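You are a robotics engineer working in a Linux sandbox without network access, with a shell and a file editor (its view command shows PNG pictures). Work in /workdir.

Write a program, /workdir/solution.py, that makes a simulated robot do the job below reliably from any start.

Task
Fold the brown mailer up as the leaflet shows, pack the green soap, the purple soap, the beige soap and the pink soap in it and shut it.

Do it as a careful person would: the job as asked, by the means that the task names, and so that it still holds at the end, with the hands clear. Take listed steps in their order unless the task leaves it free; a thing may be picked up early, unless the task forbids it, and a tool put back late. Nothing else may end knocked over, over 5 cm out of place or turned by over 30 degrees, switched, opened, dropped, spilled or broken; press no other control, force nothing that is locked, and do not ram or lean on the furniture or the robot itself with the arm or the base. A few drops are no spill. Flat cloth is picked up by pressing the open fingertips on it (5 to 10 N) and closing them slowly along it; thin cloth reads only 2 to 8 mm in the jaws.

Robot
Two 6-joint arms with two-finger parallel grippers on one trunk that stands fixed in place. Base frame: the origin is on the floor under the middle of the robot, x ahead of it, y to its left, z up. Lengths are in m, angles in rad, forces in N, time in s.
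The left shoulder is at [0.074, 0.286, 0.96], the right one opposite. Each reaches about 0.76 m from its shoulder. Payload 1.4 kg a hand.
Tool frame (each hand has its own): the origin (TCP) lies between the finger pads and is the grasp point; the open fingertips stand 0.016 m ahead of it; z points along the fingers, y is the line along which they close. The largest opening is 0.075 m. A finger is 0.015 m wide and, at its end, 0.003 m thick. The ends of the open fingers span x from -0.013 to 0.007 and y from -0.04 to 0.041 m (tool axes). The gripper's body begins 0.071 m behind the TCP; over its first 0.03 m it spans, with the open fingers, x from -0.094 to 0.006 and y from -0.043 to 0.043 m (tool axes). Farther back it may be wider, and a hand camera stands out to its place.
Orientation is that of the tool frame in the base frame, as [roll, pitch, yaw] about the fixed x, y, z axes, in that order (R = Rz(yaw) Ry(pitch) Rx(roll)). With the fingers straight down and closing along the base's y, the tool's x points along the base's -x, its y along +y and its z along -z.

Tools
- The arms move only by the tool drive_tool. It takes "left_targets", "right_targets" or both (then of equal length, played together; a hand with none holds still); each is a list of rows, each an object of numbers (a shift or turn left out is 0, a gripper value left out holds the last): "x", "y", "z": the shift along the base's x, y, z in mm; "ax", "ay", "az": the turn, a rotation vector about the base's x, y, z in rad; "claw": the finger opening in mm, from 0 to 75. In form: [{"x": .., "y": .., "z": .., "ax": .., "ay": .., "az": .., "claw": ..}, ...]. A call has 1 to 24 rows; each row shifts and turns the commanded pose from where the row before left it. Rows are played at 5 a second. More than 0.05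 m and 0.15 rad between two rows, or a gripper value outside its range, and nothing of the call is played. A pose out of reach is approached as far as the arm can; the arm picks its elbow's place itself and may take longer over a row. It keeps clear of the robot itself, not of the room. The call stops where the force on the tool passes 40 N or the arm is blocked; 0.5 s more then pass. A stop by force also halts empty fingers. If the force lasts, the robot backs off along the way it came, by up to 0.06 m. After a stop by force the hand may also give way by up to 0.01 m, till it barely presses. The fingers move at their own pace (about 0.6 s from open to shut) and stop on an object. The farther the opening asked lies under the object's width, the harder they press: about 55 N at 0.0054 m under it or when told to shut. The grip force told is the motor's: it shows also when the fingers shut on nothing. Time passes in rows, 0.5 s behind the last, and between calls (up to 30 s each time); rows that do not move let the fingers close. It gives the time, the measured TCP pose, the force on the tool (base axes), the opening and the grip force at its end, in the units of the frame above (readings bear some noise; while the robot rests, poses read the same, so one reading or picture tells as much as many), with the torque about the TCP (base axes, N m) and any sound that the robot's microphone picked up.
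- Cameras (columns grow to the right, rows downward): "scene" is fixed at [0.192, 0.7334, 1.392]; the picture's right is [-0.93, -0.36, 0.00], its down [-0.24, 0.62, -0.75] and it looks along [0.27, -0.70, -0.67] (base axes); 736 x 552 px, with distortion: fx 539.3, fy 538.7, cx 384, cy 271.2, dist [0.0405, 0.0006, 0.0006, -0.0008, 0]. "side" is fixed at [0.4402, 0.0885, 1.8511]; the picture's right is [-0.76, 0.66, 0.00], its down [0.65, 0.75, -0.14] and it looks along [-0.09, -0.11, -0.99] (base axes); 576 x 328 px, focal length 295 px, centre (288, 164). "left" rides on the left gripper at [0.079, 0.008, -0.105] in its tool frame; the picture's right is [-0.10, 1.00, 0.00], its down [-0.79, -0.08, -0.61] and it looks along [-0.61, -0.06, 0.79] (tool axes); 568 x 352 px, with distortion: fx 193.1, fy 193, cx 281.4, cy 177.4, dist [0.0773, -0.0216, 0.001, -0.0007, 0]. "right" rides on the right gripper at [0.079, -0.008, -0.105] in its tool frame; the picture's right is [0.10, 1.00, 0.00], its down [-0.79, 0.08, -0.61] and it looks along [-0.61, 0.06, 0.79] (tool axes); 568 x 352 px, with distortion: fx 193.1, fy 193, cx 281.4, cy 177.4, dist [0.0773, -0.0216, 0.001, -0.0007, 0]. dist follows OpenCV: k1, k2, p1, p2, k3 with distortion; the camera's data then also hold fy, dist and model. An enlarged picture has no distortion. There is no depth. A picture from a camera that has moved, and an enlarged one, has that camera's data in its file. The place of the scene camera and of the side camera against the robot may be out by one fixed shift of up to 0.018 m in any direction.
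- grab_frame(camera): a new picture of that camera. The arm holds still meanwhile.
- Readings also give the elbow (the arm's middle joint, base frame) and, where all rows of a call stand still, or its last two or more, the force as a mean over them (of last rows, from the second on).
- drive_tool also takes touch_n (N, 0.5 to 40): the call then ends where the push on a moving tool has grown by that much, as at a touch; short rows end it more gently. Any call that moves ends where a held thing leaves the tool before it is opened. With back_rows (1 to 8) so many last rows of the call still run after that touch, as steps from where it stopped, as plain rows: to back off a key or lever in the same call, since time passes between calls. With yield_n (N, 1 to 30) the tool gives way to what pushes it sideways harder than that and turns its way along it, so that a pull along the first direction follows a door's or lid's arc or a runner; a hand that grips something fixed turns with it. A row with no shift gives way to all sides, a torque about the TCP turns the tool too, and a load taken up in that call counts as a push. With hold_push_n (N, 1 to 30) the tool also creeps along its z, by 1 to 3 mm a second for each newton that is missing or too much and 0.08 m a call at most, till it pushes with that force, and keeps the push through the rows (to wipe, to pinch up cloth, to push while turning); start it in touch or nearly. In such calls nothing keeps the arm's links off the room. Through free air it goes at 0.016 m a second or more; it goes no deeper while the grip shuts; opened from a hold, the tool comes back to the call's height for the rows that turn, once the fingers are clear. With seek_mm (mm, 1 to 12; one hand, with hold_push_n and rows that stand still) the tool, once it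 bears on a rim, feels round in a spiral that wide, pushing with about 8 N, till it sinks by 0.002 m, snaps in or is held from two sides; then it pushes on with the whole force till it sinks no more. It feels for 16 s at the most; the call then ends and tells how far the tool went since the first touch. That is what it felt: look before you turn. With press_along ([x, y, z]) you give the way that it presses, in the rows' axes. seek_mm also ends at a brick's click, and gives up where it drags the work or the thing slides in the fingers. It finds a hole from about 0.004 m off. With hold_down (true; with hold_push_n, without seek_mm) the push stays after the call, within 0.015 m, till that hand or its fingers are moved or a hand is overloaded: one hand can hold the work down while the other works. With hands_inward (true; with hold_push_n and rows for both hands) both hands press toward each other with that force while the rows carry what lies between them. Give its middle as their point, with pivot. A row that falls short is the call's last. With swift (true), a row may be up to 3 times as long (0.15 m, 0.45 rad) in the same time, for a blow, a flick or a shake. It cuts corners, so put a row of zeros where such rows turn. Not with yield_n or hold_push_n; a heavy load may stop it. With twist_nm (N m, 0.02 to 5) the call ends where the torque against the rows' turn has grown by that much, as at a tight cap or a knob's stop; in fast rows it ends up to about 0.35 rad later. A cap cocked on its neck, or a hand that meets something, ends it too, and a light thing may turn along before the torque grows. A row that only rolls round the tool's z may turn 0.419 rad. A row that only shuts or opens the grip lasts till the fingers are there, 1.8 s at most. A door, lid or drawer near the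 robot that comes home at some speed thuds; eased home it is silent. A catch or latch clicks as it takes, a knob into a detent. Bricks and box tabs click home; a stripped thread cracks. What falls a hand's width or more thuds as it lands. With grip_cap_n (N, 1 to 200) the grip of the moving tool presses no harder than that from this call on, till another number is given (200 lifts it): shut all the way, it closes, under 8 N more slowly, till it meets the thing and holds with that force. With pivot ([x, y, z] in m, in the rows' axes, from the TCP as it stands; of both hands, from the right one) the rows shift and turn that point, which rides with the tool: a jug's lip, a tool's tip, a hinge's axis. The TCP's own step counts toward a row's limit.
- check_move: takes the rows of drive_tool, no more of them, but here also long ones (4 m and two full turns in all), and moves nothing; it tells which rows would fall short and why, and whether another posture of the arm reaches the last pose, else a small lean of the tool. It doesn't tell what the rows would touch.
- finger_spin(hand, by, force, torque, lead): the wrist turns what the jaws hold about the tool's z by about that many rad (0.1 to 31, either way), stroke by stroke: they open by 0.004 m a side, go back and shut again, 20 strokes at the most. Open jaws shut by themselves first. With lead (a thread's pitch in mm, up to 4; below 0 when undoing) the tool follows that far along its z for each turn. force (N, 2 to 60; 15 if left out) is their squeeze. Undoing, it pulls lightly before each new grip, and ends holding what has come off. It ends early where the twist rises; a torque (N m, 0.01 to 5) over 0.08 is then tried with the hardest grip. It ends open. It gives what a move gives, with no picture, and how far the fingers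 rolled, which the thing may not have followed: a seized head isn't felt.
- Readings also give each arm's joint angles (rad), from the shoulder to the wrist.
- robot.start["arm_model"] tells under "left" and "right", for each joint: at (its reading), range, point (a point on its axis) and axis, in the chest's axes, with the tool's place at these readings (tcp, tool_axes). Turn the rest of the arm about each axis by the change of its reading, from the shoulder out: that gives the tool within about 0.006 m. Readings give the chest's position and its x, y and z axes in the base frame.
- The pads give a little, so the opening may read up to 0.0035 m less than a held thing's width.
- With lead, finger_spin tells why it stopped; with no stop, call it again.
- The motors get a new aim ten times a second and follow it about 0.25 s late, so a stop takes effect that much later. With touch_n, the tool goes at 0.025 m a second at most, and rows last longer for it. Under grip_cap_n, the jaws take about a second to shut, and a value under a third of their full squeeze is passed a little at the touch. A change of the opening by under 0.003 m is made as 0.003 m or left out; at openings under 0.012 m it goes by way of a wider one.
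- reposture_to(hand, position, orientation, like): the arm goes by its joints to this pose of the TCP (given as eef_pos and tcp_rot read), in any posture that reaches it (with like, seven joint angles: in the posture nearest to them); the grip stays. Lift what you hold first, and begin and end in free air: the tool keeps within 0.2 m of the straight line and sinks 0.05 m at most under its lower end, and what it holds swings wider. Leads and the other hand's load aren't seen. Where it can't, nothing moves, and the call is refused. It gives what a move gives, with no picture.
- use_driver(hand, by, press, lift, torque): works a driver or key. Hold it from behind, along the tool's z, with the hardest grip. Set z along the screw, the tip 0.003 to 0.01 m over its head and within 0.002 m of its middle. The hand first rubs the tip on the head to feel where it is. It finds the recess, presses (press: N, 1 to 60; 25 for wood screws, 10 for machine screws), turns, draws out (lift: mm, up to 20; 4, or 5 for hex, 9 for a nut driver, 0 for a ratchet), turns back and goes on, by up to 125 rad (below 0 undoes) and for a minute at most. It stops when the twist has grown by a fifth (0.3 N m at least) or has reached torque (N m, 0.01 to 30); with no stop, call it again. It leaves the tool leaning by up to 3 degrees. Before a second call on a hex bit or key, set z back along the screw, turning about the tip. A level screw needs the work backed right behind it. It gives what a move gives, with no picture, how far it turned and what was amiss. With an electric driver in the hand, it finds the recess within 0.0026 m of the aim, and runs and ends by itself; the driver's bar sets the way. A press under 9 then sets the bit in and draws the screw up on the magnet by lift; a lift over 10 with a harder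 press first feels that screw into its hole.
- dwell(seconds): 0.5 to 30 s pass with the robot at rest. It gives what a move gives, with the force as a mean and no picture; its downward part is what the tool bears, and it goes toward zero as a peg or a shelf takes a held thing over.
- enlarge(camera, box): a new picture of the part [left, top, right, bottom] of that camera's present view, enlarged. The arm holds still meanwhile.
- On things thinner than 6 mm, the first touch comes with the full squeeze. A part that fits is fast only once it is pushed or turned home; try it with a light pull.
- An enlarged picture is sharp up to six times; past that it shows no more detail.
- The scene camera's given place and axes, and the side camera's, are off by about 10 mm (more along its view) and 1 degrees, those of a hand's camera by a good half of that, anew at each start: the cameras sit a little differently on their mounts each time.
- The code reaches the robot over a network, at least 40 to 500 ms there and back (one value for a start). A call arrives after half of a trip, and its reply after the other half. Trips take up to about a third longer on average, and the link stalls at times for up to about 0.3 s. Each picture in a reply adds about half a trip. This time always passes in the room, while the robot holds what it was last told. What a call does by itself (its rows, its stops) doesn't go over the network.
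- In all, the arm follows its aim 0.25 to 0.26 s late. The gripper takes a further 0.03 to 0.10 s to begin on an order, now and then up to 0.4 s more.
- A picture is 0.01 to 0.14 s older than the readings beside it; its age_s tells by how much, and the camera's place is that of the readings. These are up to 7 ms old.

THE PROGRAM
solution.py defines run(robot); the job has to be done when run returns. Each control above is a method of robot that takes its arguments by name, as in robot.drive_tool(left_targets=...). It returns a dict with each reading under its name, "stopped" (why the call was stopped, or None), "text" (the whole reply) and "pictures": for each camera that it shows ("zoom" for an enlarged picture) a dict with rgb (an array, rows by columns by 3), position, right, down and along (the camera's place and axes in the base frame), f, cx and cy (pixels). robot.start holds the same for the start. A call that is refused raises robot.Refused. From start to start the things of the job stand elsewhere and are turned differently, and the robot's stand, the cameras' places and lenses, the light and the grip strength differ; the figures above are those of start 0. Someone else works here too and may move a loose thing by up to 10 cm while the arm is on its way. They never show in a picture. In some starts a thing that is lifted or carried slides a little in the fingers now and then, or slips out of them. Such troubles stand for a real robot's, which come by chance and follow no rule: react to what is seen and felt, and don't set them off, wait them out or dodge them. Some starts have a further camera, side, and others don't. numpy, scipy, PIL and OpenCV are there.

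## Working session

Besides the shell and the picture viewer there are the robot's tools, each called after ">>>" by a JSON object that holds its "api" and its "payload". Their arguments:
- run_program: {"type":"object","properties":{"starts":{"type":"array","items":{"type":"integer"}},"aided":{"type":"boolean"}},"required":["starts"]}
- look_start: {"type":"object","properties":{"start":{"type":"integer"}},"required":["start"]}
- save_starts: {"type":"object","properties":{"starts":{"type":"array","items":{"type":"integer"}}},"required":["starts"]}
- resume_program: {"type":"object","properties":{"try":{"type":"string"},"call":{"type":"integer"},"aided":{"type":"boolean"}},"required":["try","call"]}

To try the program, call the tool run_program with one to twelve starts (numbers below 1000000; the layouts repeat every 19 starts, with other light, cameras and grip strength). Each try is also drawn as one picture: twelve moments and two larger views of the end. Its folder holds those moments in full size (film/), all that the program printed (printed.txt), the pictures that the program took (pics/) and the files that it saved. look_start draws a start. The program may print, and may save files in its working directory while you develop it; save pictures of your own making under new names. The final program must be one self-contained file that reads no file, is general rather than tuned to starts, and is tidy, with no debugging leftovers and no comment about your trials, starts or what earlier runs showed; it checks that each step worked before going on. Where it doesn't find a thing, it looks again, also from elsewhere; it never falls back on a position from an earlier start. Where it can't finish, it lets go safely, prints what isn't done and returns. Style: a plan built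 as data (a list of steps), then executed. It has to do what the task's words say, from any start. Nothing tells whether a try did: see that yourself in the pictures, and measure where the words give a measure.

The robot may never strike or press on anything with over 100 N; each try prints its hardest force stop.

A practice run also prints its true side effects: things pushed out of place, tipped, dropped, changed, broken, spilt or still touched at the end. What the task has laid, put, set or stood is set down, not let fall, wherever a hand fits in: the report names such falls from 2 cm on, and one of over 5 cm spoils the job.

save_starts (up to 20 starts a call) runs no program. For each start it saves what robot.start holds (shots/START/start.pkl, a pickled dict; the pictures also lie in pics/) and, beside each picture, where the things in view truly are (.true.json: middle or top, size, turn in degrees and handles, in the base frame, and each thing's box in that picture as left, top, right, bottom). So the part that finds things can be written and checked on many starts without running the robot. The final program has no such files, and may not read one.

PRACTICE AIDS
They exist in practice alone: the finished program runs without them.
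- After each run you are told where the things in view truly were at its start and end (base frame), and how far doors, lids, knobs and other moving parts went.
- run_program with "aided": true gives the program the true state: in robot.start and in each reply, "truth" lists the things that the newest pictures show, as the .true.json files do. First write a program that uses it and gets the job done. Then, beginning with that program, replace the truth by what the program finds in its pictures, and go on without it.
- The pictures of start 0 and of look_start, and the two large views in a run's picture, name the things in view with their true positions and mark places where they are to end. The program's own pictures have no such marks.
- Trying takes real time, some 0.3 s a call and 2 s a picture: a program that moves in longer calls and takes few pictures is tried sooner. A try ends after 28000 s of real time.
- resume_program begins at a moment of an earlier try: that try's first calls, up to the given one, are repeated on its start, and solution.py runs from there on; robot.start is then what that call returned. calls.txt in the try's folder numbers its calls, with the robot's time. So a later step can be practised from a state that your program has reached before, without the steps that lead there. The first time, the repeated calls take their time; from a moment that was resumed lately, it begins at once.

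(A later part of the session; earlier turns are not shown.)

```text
truly, at the end (base frame, m): brown mailer middle [0.422, 0.094, 0.741], turned -36.0 degrees; green soap middle [0.403, 0.133, 0.752], turned 146.0 degrees; brown mailer inside top [0.424, 0.098, 0.742], turned -36.0 degrees; purple soap middle [0.457, 0.1, 0.752], turned 147.0 degrees; beige soap middle [0.379, 0.096, 0.752], turned 144.0 degrees; pink soap middle [0.433, 0.056, 0.752], turned 144.0 degrees; brown mailer left back ear middle [0.372, 0.169, 0.766], turned to 89.5 degrees (shut 90.0, open 0.0); brown mailer left wall top middle [0.354, 0.144, 0.794], turned to 84.8 degrees (shut 90.0, open 0.0); green soap tray middle [0.475, -0.211, 0.745], turned 105.0 degrees; brown mailer left outer wall middle [0.351, 0.146, 0.768], turned to 89.5 degrees (shut 90.0, open 0.0); brown mailer left inner wall middle [0.356, 0.142, 0.769], turned to 94.4 degrees (shut 90.0, open 0.0); brown mailer left lid wing middle [0.359, 0.14, 0.772], turned to 88.8 degrees (shut 90.0, open 0.0); pink face cloth middle [0.61, 0.644, 0.758], its own corners [[0.585, 0.66, 0.743], [0.484, 0.636, 0.745], [0.524, 0.619, 0.763], [0.68, 0.566, 0.743]], 36% lying open; brown mailer left front ear middle [0.335, 0.118, 0.766], turned to 89.5 degrees (shut 90.0, open 0.0); brown mailer back wall middle [0.455, 0.139, 0.768], turned to 90.8 degrees (shut 90.0, open 0.0); brown mailer lid middle [0.422, 0.095, 0.792], turned to 91.5 degrees (shut 90.0, open 0.0)
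truly, parts that move: brown mailer right front ear turns from 90 (shut) to 0 (open) degrees: -0 at the start, -19.6 to 144.4 on the way, 89.5 at the end; brown mailer front wall turns from 90 (shut) to 0 (open) degrees: 0 at the start, 0 to 144.3 on the way, 89.4 at the end; brown mailer right outer wall turns from 90 (shut) to 0 (open) degrees: -0 at the start, -0 to 90.8 on the way, 89.5 at the end; brown mailer right wall top turns from 90 (shut) to 0 (open) degrees: 0 at the start, 0 to 100.6 on the way, 83.8 at the end; brown mailer right inner wall turns from 90 (shut) to 0 (open) degrees: 0 at the start, 0 to 109.1 on the way, 95.4 at the end; brown mailer right back ear turns from 90 (shut) to 0 (open) degrees: 0 at the start, 0 to 145 on the way, 89.5 at the end; brown mailer back wall turns from 90 (shut) to 0 (open) degrees: -0 at the start, -0 to 91.3 on the way, 90.8 at the end; brown mailer left front ear turns from 90 (shut) to 0 (open) degrees: -0 at the start, -19.3 to 149.7 on the way, 89.5 at the end
packing the pink soap: the pink soap isn't where it was
The mailer is packed and shut.

start 155: the program ran to its end; ended at 2315 s after 1120 calls; force stops 1, the hardest at 40 N; side effects: none; picture: runs/093_start155/film.png
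truly, at the start (base frame, m): brown mailer middle [0.464, 0.263, 0.741], turned -112.0 degrees; green soap middle [0.506, -0.086, 0.754], turned 122.0 degrees; brown mailer inside top [0.468, 0.262, 0.742], turned -112.0 degrees; purple soap middle [0.46, -0.023, 0.754], turned 125.0 degrees; beige soap middle [0.448, -0.128, 0.754], turned 128.0 degrees; pink soap middle [0.402, -0.065, 0.754], turned 131.0 degrees; brown mailer right front ear middle [0.349, 0.192, 0.741], turned to -0.0 degrees (shut 90.0, open 0.0); brown mailer right wall top middle [0.412, 0.131, 0.741], turned to 0.0 degrees (shut 90.0, open 0.0); brown mailer right inner wall middle [0.401, 0.104, 0.741], turned to 0.0 degrees (shut 90.0, open 0.0); brown mailer right outer wall middle [0.422, 0.158, 0.741], turned to -0.0 degrees (shut 90.0, open 0.0); brown mailer front wall middle [0.388, 0.294, 0.741], turned to 0.0 degrees (shut 90.0, open 0.0); brown mailer right back ear middle [0.499, 0.132, 0.741], turned to 0.0 degrees (shut 90.0, open 0.0); brown mailer back wall middle [0.541, 0.233, 0.741], turned to -0.0 degrees (shut 90.0, open 0.0); brown mailer left front ear middle [0.429, 0.394, 0.741], turned to -0.0 degrees (shut 90.0, open 0.0); green soap tray middle [0.454, -0.075, 0.745], turned 126.0 degrees; brown mailer left outer wall middle [0.506, 0.369, 0.741], turned to -0.0 degrees (shut 90.0, open 0.0)
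truly, at the end (base frame, m): brown mailer middle [0.435, 0.156, 0.741], turned -38.0 degrees; green soap middle [0.424, 0.201, 0.752], turned 144.0 degrees; brown mailer inside top [0.437, 0.159, 0.742], turned -38.0 degrees; purple soap middle [0.474, 0.158, 0.752], turned 145.0 degrees; beige soap middle [0.397, 0.158, 0.752], turned 142.0 degrees; pink soap middle [0.446, 0.117, 0.752], turned 141.0 degrees; brown mailer left back ear middle [0.387, 0.232, 0.766], turned to 89.5 degrees (shut 90.0, open 0.0); brown mailer left wall top middle [0.368, 0.208, 0.794], turned to 84.9 degrees (shut 90.0, open 0.0); brown mailer left outer wall middle [0.366, 0.209, 0.768], turned to 89.5 degrees (shut 90.0, open 0.0); brown mailer left inner wall middle [0.371, 0.206, 0.769], turned to 94.3 degrees (shut 90.0, open 0.0); brown mailer left lid wing middle [0.375, 0.202, 0.772], turned to 96.0 degrees (shut 90.0, open 0.0); brown mailer left front ear middle [0.348, 0.182, 0.766], turned to 89.5 degrees (shut 90.0, open 0.0); brown mailer back wall middle [0.469, 0.2, 0.768], turned to 90.8 degrees (shut 90.0, open 0.0); brown mailer lid middle [0.435, 0.156, 0.792], turned to 91.5 degrees (shut 90.0, open 0.0); brown mailer tuck flap middle [0.402, 0.113, 0.766], turned to 88.0 degrees (shut 90.0, open 0.0); brown mailer front wall middle [0.4, 0.111, 0.767], turned to 89.4 degrees (shut 90.0, open 0.0)
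truly, parts that move: brown mailer right front ear turns from 90 (shut) to 0 (open) degrees: -0 at the start, -16.6 to 150.6 on the way, 89.5 at the end; brown mailer right wall top turns from 90 (shut) to 0 (open) degrees: 0 at the start, 0 to 100.9 on the way, 85.5 at the end; brown mailer right inner wall turns from 90 (shut) to 0 (open) degrees: 0 at the start, 0 to 108.3 on the way, 93.7 at the end; brown mailer right outer wall turns from 90 (shut) to 0 (open) degrees: -0 at the start, -0 to 90.6 on the way, 89.5 at the end; brown mailer front wall turns from 90 (shut) to 0 (open) degrees: 0 at the start, 0 to 143.3 on the way, 89.4 at the end; brown mailer right back ear turns from 90 (shut) to 0 (open) degrees: 0 at the start, 0 to 146 on the way, 89.5 at the end; brown mailer back wall turns from 90 (shut) to 0 (open) degrees: -0 at the start, -0 to 91.5 on the way, 90.8 at the end; brown mailer left front ear turns from 90 (shut) to 0 (open) degrees: -0 at the start, -15.9 to 145.3 on the way, 89.5 at the end
raising a panel to hold the blank by: stopped in row 2 (left hand): the force on the tool passed its limit at 40 N (the readings are from after the stop); the commanded pose is now the measured one
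The mailer is packed and shut.

start 156: the program ran to its end; ended at 1849 s after 955 calls; force stops 0; side effects: none; picture: runs/093_start156/film.png
truly, at the start (base frame, m): brown mailer middle [0.323, 0.184, 0.741], turned -104.0 degrees; green soap middle [0.467, -0.165, 0.754], turned 115.0 degrees; brown mailer inside top [0.327, 0.183, 0.742], turned -104.0 degrees; purple soap middle [0.428, -0.097, 0.754], turned 118.0 degrees; beige soap middle [0.404, -0.201, 0.754], turned 121.0 degrees; pink soap middle [0.365, -0.133, 0.754], turned 124.0 degrees; brown mailer right outer wall middle [0.296, 0.074, 0.741], turned to -0.0 degrees (shut 90.0, open 0.0); brown mailer right wall top middle [0.289, 0.046, 0.741], turned to 0.0 degrees (shut 90.0, open 0.0); brown mailer right back ear middle [0.376, 0.059, 0.741], turned to 0.0 degrees (shut 90.0, open 0.0); brown mailer right inner wall middle [0.282, 0.018, 0.741], turned to 0.0 degrees (shut 90.0, open 0.0); brown mailer right front ear middle [0.218, 0.098, 0.741], turned to -0.0 degrees (shut 90.0, open 0.0); brown mailer back wall middle [0.403, 0.165, 0.741], turned to -0.0 degrees (shut 90.0, open 0.0); brown mailer front wall middle [0.243, 0.204, 0.741], turned to 0.0 degrees (shut 90.0, open 0.0); brown mailer right lid wing middle [0.461, 0.051, 0.741], turned to 0.0 degrees (shut 90.0, open 0.0); brown mailer lid middle [0.482, 0.145, 0.741], turned to -0.0 degrees (shut 90.0, open 0.0); brown mailer left outer wall middle [0.35, 0.295, 0.741], turned to -0.0 degrees (shut 90.0, open 0.0)
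truly, at the end (base frame, m): brown mailer middle [0.425, 0.106, 0.741], turned -36.0 degrees; green soap middle [0.412, 0.148, 0.752], turned 143.0 degrees; brown mailer inside top [0.428, 0.109, 0.742], turned -36.0 degrees; purple soap middle [0.463, 0.111, 0.752], turned 144.0 degrees; beige soap middle [0.383, 0.107, 0.752], turned 144.0 degrees; pink soap middle [0.434, 0.067, 0.752], turned 142.0 degrees; brown mailer left back ear middle [0.376, 0.181, 0.766], turned to 89.5 degrees (shut 90.0, open 0.0); brown mailer left wall top middle [0.357, 0.156, 0.794], turned to 86.2 degrees (shut 90.0, open 0.0); brown mailer left outer wall middle [0.355, 0.157, 0.768], turned to 89.5 degrees (shut 90.0, open 0.0); brown mailer left inner wall middle [0.36, 0.154, 0.768], turned to 93.0 degrees (shut 90.0, open 0.0); brown mailer left lid wing middle [0.363, 0.151, 0.772], turned to 89.4 degrees (shut 90.0, open 0.0); brown mailer back wall middle [0.459, 0.151, 0.768], turned to 90.8 degrees (shut 90.0, open 0.0); brown mailer left front ear middle [0.339, 0.13, 0.766], turned to 89.5 degrees (shut 90.0, open 0.0); green soap tray middle [0.416, -0.149, 0.745], turned 120.0 degrees; pink face cloth middle [0.61, 0.694, 0.758], its own corners [[0.585, 0.711, 0.743], [0.484, 0.686, 0.745], [0.524, 0.669, 0.763], [0.68, 0.616, 0.743]], 36% lying open; brown mailer lid middle [0.426, 0.106, 0.792], turned to 91.5 degrees (shut 90.0, open 0.0)
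truly, parts that move: brown mailer right outer wall turns from 90 (shut) to 0 (open) degrees: -0 at the start, -0 to 90.7 on the way, 89.5 at the end; brown mailer right wall top turns from 90 (shut) to 0 (open) degrees: 0 at the start, 0 to 100.8 on the way, 84.4 at the end; brown mailer right back ear turns from 90 (shut) to 0 (open) degrees: 0 at the start, 0 to 144 on the way, 89.5 at the end; brown mailer right inner wall turns from 90 (shut) to 0 (open) degrees: 0 at the start, 0 to 107.3 on the way, 94.8 at the end; brown mailer right front ear turns from 90 (shut) to 0 (open) degrees: -0 at the start, -13.9 to 151.1 on the way, 89.5 at the end; brown mailer back wall turns from 90 (shut) to 0 (open) degrees: -0 at the start, -0 to 91.1 on the way, 90.8 at the end; brown mailer front wall turns from 90 (shut) to 0 (open) degrees: 0 at the start, 0 to 142.6 on the way, 89.4 at the end; brown mailer right lid wing turns from 90 (shut) to 0 (open) degrees: 0 at the start, 0 to 150.3 on the way, 88.8 at the end
The mailer is packed and shut.

start 162: the program ran to its end; ended at 2001 s after 1001 calls; force stops 0; side effects: none; picture: runs/093_start162/film.png
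truly, at the start (base frame, m): brown mailer middle [0.428, 0.243, 0.741], turned -56.0 degrees; green soap middle [0.436, -0.173, 0.754], turned -24.0 degrees; brown mailer inside top [0.431, 0.245, 0.742], turned -56.0 degrees; purple soap middle [0.51, -0.198, 0.754], turned -21.0 degrees; beige soap middle [0.46, -0.105, 0.754], turned -18.0 degrees; pink soap middle [0.534, -0.13, 0.754], turned -15.0 degrees; brown mailer front wall middle [0.359, 0.197, 0.741], turned to 0.0 degrees (shut 90.0, open 0.0); brown mailer right front ear middle [0.421, 0.108, 0.741], turned to -0.0 degrees (shut 90.0, open 0.0); brown mailer left front ear middle [0.3, 0.288, 0.741], turned to -0.0 degrees (shut 90.0, open 0.0); brown mailer right outer wall middle [0.491, 0.149, 0.741], turned to -0.0 degrees (shut 90.0, open 0.0); brown mailer right wall top middle [0.507, 0.125, 0.741], turned to 0.0 degrees (shut 90.0, open 0.0); brown mailer right inner wall middle [0.523, 0.101, 0.741], turned to 0.0 degrees (shut 90.0, open 0.0); brown mailer left outer wall middle [0.364, 0.338, 0.741], turned to -0.0 degrees (shut 90.0, open 0.0); brown mailer left wall top middle [0.348, 0.362, 0.741], turned to 0.0 degrees (shut 90.0, open 0.0); brown mailer back wall middle [0.496, 0.289, 0.741], turned to -0.0 degrees (shut 90.0, open 0.0); brown mailer right back ear middle [0.556, 0.198, 0.741], turned to 0.0 degrees (shut 90.0, open 0.0)
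truly, at the end (base frame, m): brown mailer middle [0.428, 0.095, 0.741], turned -35.0 degrees; green soap middle [0.419, 0.137, 0.752], turned -31.0 degrees; brown mailer inside top [0.431, 0.099, 0.742], turned -35.0 degrees; purple soap middle [0.466, 0.094, 0.752], turned -36.0 degrees; beige soap middle [0.391, 0.095, 0.752], turned -33.0 degrees; pink soap middle [0.438, 0.051, 0.752], turned -35.0 degrees; brown mailer left back ear middle [0.378, 0.17, 0.766], turned to 89.5 degrees (shut 90.0, open 0.0); brown mailer left wall top middle [0.359, 0.144, 0.794], turned to 85.9 degrees (shut 90.0, open 0.0); brown mailer left outer wall middle [0.357, 0.146, 0.768], turned to 89.5 degrees (shut 90.0, open 0.0); brown mailer left inner wall middle [0.362, 0.142, 0.768], turned to 93.3 degrees (shut 90.0, open 0.0); brown mailer left lid wing middle [0.365, 0.14, 0.772], turned to 88.8 degrees (shut 90.0, open 0.0); brown mailer back wall middle [0.461, 0.141, 0.768], turned to 90.8 degrees (shut 90.0, open 0.0); brown mailer left front ear middle [0.341, 0.118, 0.766], turned to 89.5 degrees (shut 90.0, open 0.0); green soap tray middle [0.482, -0.155, 0.745], turned -17.0 degrees; brown mailer lid middle [0.429, 0.096, 0.792], turned to 91.5 degrees (shut 90.0, open 0.0); pink face cloth middle [0.66, 0.694, 0.758], its own corners [[0.635, 0.711, 0.743], [0.534, 0.686, 0.745], [0.574, 0.669, 0.763], [0.73, 0.616, 0.743]], 36% lying open
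truly, parts that move: brown mailer front wall turns from 90 (shut) to 0 (open) degrees: 0 at the start, 0 to 143.3 on the way, 89.6 at the end; brown mailer right front ear turns from 90 (shut) to 0 (open) degrees: -0 at the start, -16.4 to 152.6 on the way, 89.5 at the end; brown mailer left front ear turns from 90 (shut) to 0 (open) degrees: -0 at the start, -15.7 to 147 on the way, 89.5 at the end; brown mailer right outer wall turns from 90 (shut) to 0 (open) degrees: -0 at the start, -0 to 91.3 on the way, 89.5 at the end; brown mailer right wall top turns from 90 (shut) to 0 (open) degrees: 0 at the start, 0 to 100.8 on the way, 87 at the end; brown mailer right inner wall turns from 90 (shut) to 0 (open) degrees: 0 at the start, 0 to 108.6 on the way, 92.6 at the end; brown mailer left outer wall turns from 90 (shut) to 0 (open) degrees: -0 at the start, -0 to 90.5 on the way, 89.5 at the end; brown mailer left wall top turns from 90 (shut) to 0 (open) degrees: 0 at the start, 0 to 101.1 on the way, 85.9 at the end
rolling the left wall in: the mailer can't be made out
The mailer is packed and shut.

start 167: the program ran to its end; ended at 1688 s after 916 calls; force stops 0; side effects: none; picture: runs/093_start167/film.png
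truly, at the start (base frame, m): brown mailer middle [0.487, 0.257, 0.741], turned -115.0 degrees; green soap middle [0.554, -0.214, 0.754], turned 86.0 degrees; brown mailer inside top [0.491, 0.255, 0.742], turned -115.0 degrees; purple soap middle [0.552, -0.136, 0.754], turned 89.0 degrees; beige soap middle [0.482, -0.215, 0.754], turned 92.0 degrees; pink soap middle [0.48, -0.137, 0.754], turned 95.0 degrees; brown mailer right front ear middle [0.368, 0.192, 0.741], turned to -0.0 degrees (shut 90.0, open 0.0); brown mailer right inner wall middle [0.416, 0.101, 0.741], turned to 0.0 degrees (shut 90.0, open 0.0); brown mailer right wall top middle [0.428, 0.127, 0.741], turned to 0.0 degrees (shut 90.0, open 0.0); brown mailer right outer wall middle [0.44, 0.154, 0.741], turned to -0.0 degrees (shut 90.0, open 0.0); brown mailer front wall middle [0.413, 0.291, 0.741], turned to 0.0 degrees (shut 90.0, open 0.0); brown mailer right back ear middle [0.516, 0.124, 0.741], turned to 0.0 degrees (shut 90.0, open 0.0); brown mailer back wall middle [0.563, 0.223, 0.741], turned to -0.0 degrees (shut 90.0, open 0.0); brown mailer right lid wing middle [0.598, 0.101, 0.741], turned to 0.0 degrees (shut 90.0, open 0.0); brown mailer left front ear middle [0.459, 0.39, 0.741], turned to -0.0 degrees (shut 90.0, open 0.0); brown mailer left outer wall middle [0.535, 0.36, 0.741], turned to -0.0 degrees (shut 90.0, open 0.0)
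truly, at the end (base frame, m): brown mailer middle [0.526, 0.24, 0.741], turned -94.0 degrees; green soap middle [0.558, -0.215, 0.754], turned 87.0 degrees; brown mailer inside top [0.53, 0.24, 0.742], turned -94.0 degrees; purple soap middle [0.552, -0.136, 0.754], turned 89.0 degrees; beige soap middle [0.482, -0.215, 0.754], turned 92.0 degrees; pink soap middle [0.48, -0.137, 0.754], turned 95.0 degrees; brown mailer left front ear middle [0.501, 0.327, 0.766], turned to 89.5 degrees (shut 90.0, open 0.0); brown mailer left wall top middle [0.533, 0.324, 0.794], turned to 84.3 degrees (shut 90.0, open 0.0); brown mailer left lid wing middle [0.577, 0.333, 0.849], turned to 0.6 degrees (shut 90.0, open 0.0); brown mailer left outer wall middle [0.533, 0.327, 0.768], turned to 89.5 degrees (shut 90.0, open 0.0); brown mailer left inner wall middle [0.532, 0.321, 0.769], turned to 94.9 degrees (shut 90.0, open 0.0); brown mailer tuck flap middle [0.553, 0.238, 0.923], turned to -0.0 degrees (shut 90.0, open 0.0); brown mailer front wall middle [0.47, 0.244, 0.767], turned to 90.0 degrees (shut 90.0, open 0.0); brown mailer left back ear middle [0.564, 0.322, 0.766], turned to 89.5 degrees (shut 90.0, open 0.0); brown mailer lid middle [0.57, 0.237, 0.847], turned to 12.4 degrees (shut 90.0, open 0.0); brown mailer back wall middle [0.582, 0.236, 0.768], turned to 90.4 degrees (shut 90.0, open 0.0)
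truly, parts that move: brown mailer right front ear turns from 90 (shut) to 0 (open) degrees: -0 at the start, -26.9 to 149.2 on the way, 89.5 at the end; brown mailer right inner wall turns from 90 (shut) to 0 (open) degrees: 0 at the start, 0 to 108.1 on the way, 95.4 at the end; brown mailer right wall top turns from 90 (shut) to 0 (open) degrees: 0 at the start, 0 to 100.8 on the way, 83.7 at the end; brown mailer right outer wall turns from 90 (shut) to 0 (open) degrees: -0 at the start, -0 to 90.7 on the way, 89.5 at the end; brown mailer front wall turns from 90 (shut) to 0 (open) degrees: 0 at the start, 0 to 147 on the way, 90 at the end; brown mailer right back ear turns from 90 (shut) to 0 (open) degrees: 0 at the start, 0 to 145.6 on the way, 89.5 at the end; brown mailer back wall turns from 90 (shut) to 0 (open) degrees: -0 at the start, -0 to 91.4 on the way, 90.4 at the end; brown mailer right lid wing turns from 90 (shut) to 0 (open) degrees: 0 at the start, 0 to 1 on the way, 1 at the end
packing the green soap: the mailer isn't where it was
packing the green soap: the mailer can't be made out
packing the green soap: the mailer can't be made out
packing the green soap: the mailer can't be made out
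packing the green soap: the mailer can't be made out
packing the green soap: the mailer can't be made out
packing the green soap: the mailer can't be made out
packing the green soap: the mailer can't be made out
packing the green soap: the mailer can't be made out
packing the green soap: the mailer can't be made out
packing the green soap: the mailer can't be made out
Not done: packing the green soap, packing the purple soap, packing the beige soap, packing the pink soap, folding the right wing, folding the left wing, folding the tuck flap, folding the lid

start 170: the program ran to its end; ended at 2209 s after 1106 calls; force stops 0; side effects: none; picture: runs/093_start170/film.png
truly, at the start (base frame, m): brown mailer middle [0.42, 0.261, 0.741], turned -108.0 degrees; green soap middle [0.527, -0.079, 0.754], turned -14.0 degrees; brown mailer inside top [0.424, 0.26, 0.742], turned -108.0 degrees; purple soap middle [0.604, -0.092, 0.754], turned -11.0 degrees; beige soap middle [0.539, -0.008, 0.754], turned -8.0 degrees; pink soap middle [0.616, -0.021, 0.754], turned -5.0 degrees; brown mailer right front ear middle [0.31, 0.182, 0.741], turned to -0.0 degrees (shut 90.0, open 0.0); brown mailer right outer wall middle [0.385, 0.153, 0.741], turned to -0.0 degrees (shut 90.0, open 0.0); brown mailer right wall top middle [0.377, 0.125, 0.741], turned to 0.0 degrees (shut 90.0, open 0.0); brown mailer right inner wall middle [0.368, 0.098, 0.741], turned to 0.0 degrees (shut 90.0, open 0.0); brown mailer front wall middle [0.342, 0.286, 0.741], turned to 0.0 degrees (shut 90.0, open 0.0); brown mailer right back ear middle [0.464, 0.133, 0.741], turned to 0.0 degrees (shut 90.0, open 0.0); brown mailer back wall middle [0.499, 0.236, 0.741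], turned to -0.0 degrees (shut 90.0, open 0.0); brown mailer left front ear middle [0.376, 0.389, 0.741], turned to -0.0 degrees (shut 90.0, open 0.0); brown mailer left outer wall middle [0.455, 0.369, 0.741], turned to -0.0 degrees (shut 90.0, open 0.0); brown mailer right lid wing middle [0.548, 0.119, 0.741], turned to 0.0 degrees (shut 90.0, open 0.0)
truly, at the end (base frame, m): brown mailer middle [0.424, 0.048, 0.741], turned -97.0 degrees; green soap middle [0.446, 0.083, 0.762], turned -97.0 degrees; brown mailer inside top [0.428, 0.048, 0.742], turned -97.0 degrees; purple soap middle [0.446, 0.014, 0.752], turned -97.0 degrees; beige soap middle [0.407, 0.081, 0.752], turned -98.0 degrees; pink soap middle [0.391, 0.018, 0.752], turned 80.0 degrees; brown mailer left wall top middle [0.434, 0.132, 0.794], turned to 85.2 degrees (shut 90.0, open 0.0); brown mailer left front ear middle [0.403, 0.136, 0.766], turned to 89.5 degrees (shut 90.0, open 0.0); brown mailer left outer wall middle [0.435, 0.135, 0.768], turned to 89.5 degrees (shut 90.0, open 0.0); brown mailer left inner wall middle [0.434, 0.129, 0.768], turned to 94.0 degrees (shut 90.0, open 0.0); brown mailer left lid wing middle [0.433, 0.125, 0.772], turned to 88.8 degrees (shut 90.0, open 0.0); brown mailer left back ear middle [0.465, 0.128, 0.766], turned to 89.5 degrees (shut 90.0, open 0.0)
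truly, parts that move: brown mailer right front ear turns from 90 (shut) to 0 (open) degrees: -0 at the start, -27.7 to 142.9 on the way, 89.5 at the end; brown mailer right outer wall turns from 90 (shut) to 0 (open) degrees: -0 at the start, -0 to 90.6 on the way, 89.5 at the end; brown mailer right wall top turns from 90 (shut) to 0 (open) degrees: 0 at the start, 0 to 100.5 on the way, 84 at the end; brown mailer right inner wall turns from 90 (shut) to 0 (open) degrees: 0 at the start, 0 to 109.2 on the way, 95.2 at the end; brown mailer front wall turns from 90 (shut) to 0 (open) degrees: 0 at the start, 0 to 147.7 on the way, 89.6 at the end; brown mailer right back ear turns from 90 (shut) to 0 (open) degrees: 0 at the start, 0 to 145.1 on the way, 89.5 at the end; brown mailer back wall turns from 90 (shut) to 0 (open) degrees: -0 at the start, -0 to 91.3 on the way, 90.8 at the end; brown mailer left front ear turns from 90 (shut) to 0 (open) degrees: -0 at the start, -27.7 to 154.7 on the way, 89.5 at the end
packing the green soap: stopped in row 8 (right hand): the held thing left the tool; the commanded pose is now the measured one
packing the green soap: the green soap has slipped out
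The mailer is packed and shut.

start 158: the program ran to its end; ended at 2123 s after 1088 calls; force stops 1, the hardest at 40 N; side effects: none; picture: runs/093_start158/film.png
truly, at the start (base frame, m): brown mailer middle [0.479, 0.381, 0.741], turned -87.0 degrees; green soap middle [0.525, -0.14, 0.754], turned 38.0 degrees; brown mailer inside top [0.483, 0.381, 0.743], turned -87.0 degrees; purple soap middle [0.582, -0.087, 0.754], turned 41.0 degrees; beige soap middle [0.476, -0.087, 0.754], turned 44.0 degrees; pink soap middle [0.533, -0.034, 0.754], turned 47.0 degrees; brown mailer right front ear middle [0.403, 0.268, 0.741], turned to -0.0 degrees (shut 90.0, open 0.0); brown mailer front wall middle [0.397, 0.377, 0.741], turned to 0.0 degrees (shut 90.0, open 0.0); brown mailer right outer wall middle [0.484, 0.267, 0.741], turned to -0.0 degrees (shut 90.0, open 0.0); brown mailer right wall top middle [0.485, 0.238, 0.741], turned to 0.0 degrees (shut 90.0, open 0.0); brown mailer right inner wall middle [0.486, 0.21, 0.741], turned to 0.0 degrees (shut 90.0, open 0.0); brown mailer right back ear middle [0.565, 0.275, 0.741], turned to -0.0 degrees (shut 90.0, open 0.0); brown mailer left front ear middle [0.393, 0.486, 0.741], turned to -0.0 degrees (shut 90.0, open 0.0); brown mailer back wall middle [0.561, 0.384, 0.741], turned to -0.0 degrees (shut 90.0, open 0.0); brown mailer left outer wall middle [0.474, 0.494, 0.741], turned to -0.0 degrees (shut 90.0, open 0.0); brown mailer left wall top middle [0.472, 0.523, 0.741], turned to 0.0 degrees (shut 90.0, open 0.0)
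truly, at the end (base frame, m): brown mailer middle [0.496, 0.125, 0.741], turned -63.0 degrees; green soap middle [0.504, 0.167, 0.752], turned 115.0 degrees; brown mailer inside top [0.5, 0.127, 0.742], turned -63.0 degrees; purple soap middle [0.531, 0.109, 0.752], turned 111.0 degrees; beige soap middle [0.466, 0.146, 0.752], turned 114.0 degrees; pink soap middle [0.487, 0.085, 0.752], turned 119.0 degrees; brown mailer left wall top middle [0.458, 0.2, 0.794], turned to 85.0 degrees (shut 90.0, open 0.0); brown mailer left outer wall middle [0.457, 0.203, 0.768], turned to 89.5 degrees (shut 90.0, open 0.0); brown mailer left back ear middle [0.486, 0.214, 0.766], turned to 89.5 degrees (shut 90.0, open 0.0); brown mailer left inner wall middle [0.459, 0.197, 0.769], turned to 94.2 degrees (shut 90.0, open 0.0); brown mailer left front ear middle [0.429, 0.186, 0.766], turned to 89.5 degrees (shut 90.0, open 0.0); brown mailer left lid wing middle [0.462, 0.192, 0.772], turned to 94.7 degrees (shut 90.0, open 0.0); brown mailer lid middle [0.497, 0.125, 0.792], turned to 91.5 degrees (shut 90.0, open 0.0); brown mailer back wall middle [0.546, 0.15, 0.768], turned to 90.8 degrees (shut 90.0, open 0.0); brown mailer tuck flap middle [0.448, 0.101, 0.766], turned to 88.0 degrees (shut 90.0, open 0.0); brown mailer front wall middle [0.446, 0.099, 0.767], turned to 89.5 degrees (shut 90.0, open 0.0)
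truly, parts that move: brown mailer right front ear turns from 90 (shut) to 0 (open) degrees: -0 at the start, -20 to 143.1 on the way, 89.5 at the end; brown mailer front wall turns from 90 (shut) to 0 (open) degrees: 0 at the start, 0 to 144.5 on the way, 89.5 at the end; brown mailer right outer wall turns from 90 (shut) to 0 (open) degrees: -0 at the start, -0 to 90.5 on the way, 89.5 at the end; brown mailer right wall top turns from 90 (shut) to 0 (open) degrees: 0 at the start, -0.1 to 100.5 on the way, 85.9 at the end; brown mailer right inner wall turns from 90 (shut) to 0 (open) degrees: 0 at the start, 0 to 98 on the way, 93.3 at the end; brown mailer right back ear turns from 90 (shut) to 0 (open) degrees: -0 at the start, -0 to 153.9 on the way, 89.5 at the end; brown mailer left front ear turns from 90 (shut) to 0 (open) degrees: -0 at the start, -19.7 to 145.9 on the way, 89.5 at the end; brown mailer back wall turns from 90 (shut) to 0 (open) degrees: -0 at the start, -0.2 to 91.9 on the way, 90.8 at the end
raising a panel to hold the blank by: stopped in row 4 (right hand): the force on the tool passed its limit at 40 N (the readings are from after the stop); the commanded pose is now the measured one
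The mailer is packed and shut.
```

```bash
cd /workdir && cat /tmp/ends.py && python3 /tmp/ends.py 093 164 160 153 154 165 152 && for s in 164 160 153 154 165 152 155 156 162 167 170 158; do echo $s $(grep -c reposture runs/093_start$s/calls.txt); done
```

```text
import sys,glob,cv2,numpy as np,re
rows=[]
for s in sys.argv[2:]:
    d=f'/workdir/runs/{sys.argv[1]}_start{s}/pics/'
    fs=sorted(glob.glob(d+'*_left.png'),key=lambda f:int(f.split('/')[-1].split('_')[0]))
    rs=sorted(glob.glob(d+'*_right.png'),key=lambda f:int(f.split('/')[-1].split('_')[0]))
    num=lambda f:int(f.split('/')[-1].split('_')[0])
    pairs=[(f,g) for f in fs for g in rs if num(g)==num(f)+1]
    out=[]
    for f in (pairs[-4][0],pairs[-1][0]):
        im=cv2.imread(f)[10:260,140:424].copy(); cv2.putText(im,f'{s} {num(f)}',(4,16),0,0.55,(0,0,255),2); out.append(im)
    rows.append(np.hstack(out))
while len(rows)%3: rows.append(0*rows[0])
cv2.imwrite('/tmp/m.png',np.vstack([np.hstack(rows[i:i+3]) for i in range(0,len(rows),3)]))
164 32
160 6
153 6
154 14
165 10
152 6
155 8
156 6
162 6
167 6
170 8
158 6
```

View /tmp/m.png

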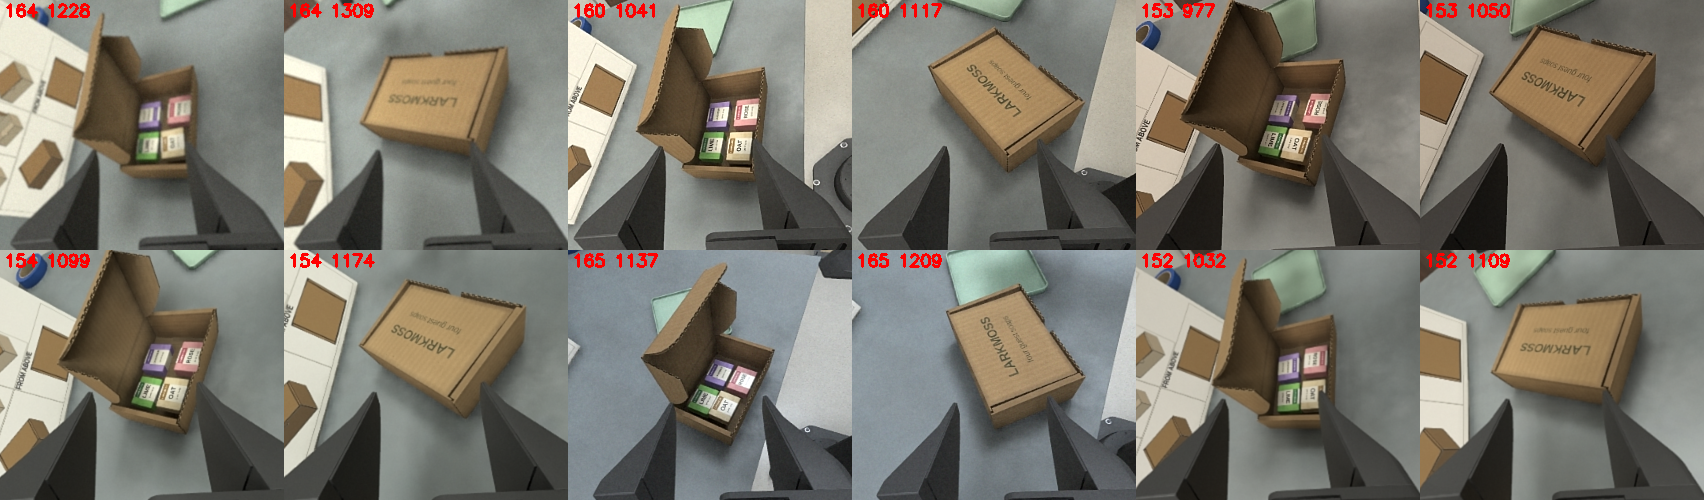

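```bash
cd /workdir && python3 /tmp/ends.py 093 155 156 162 170 158 && cp /tmp/m.png /tmp/m2.png
```

```text
(no output)
```

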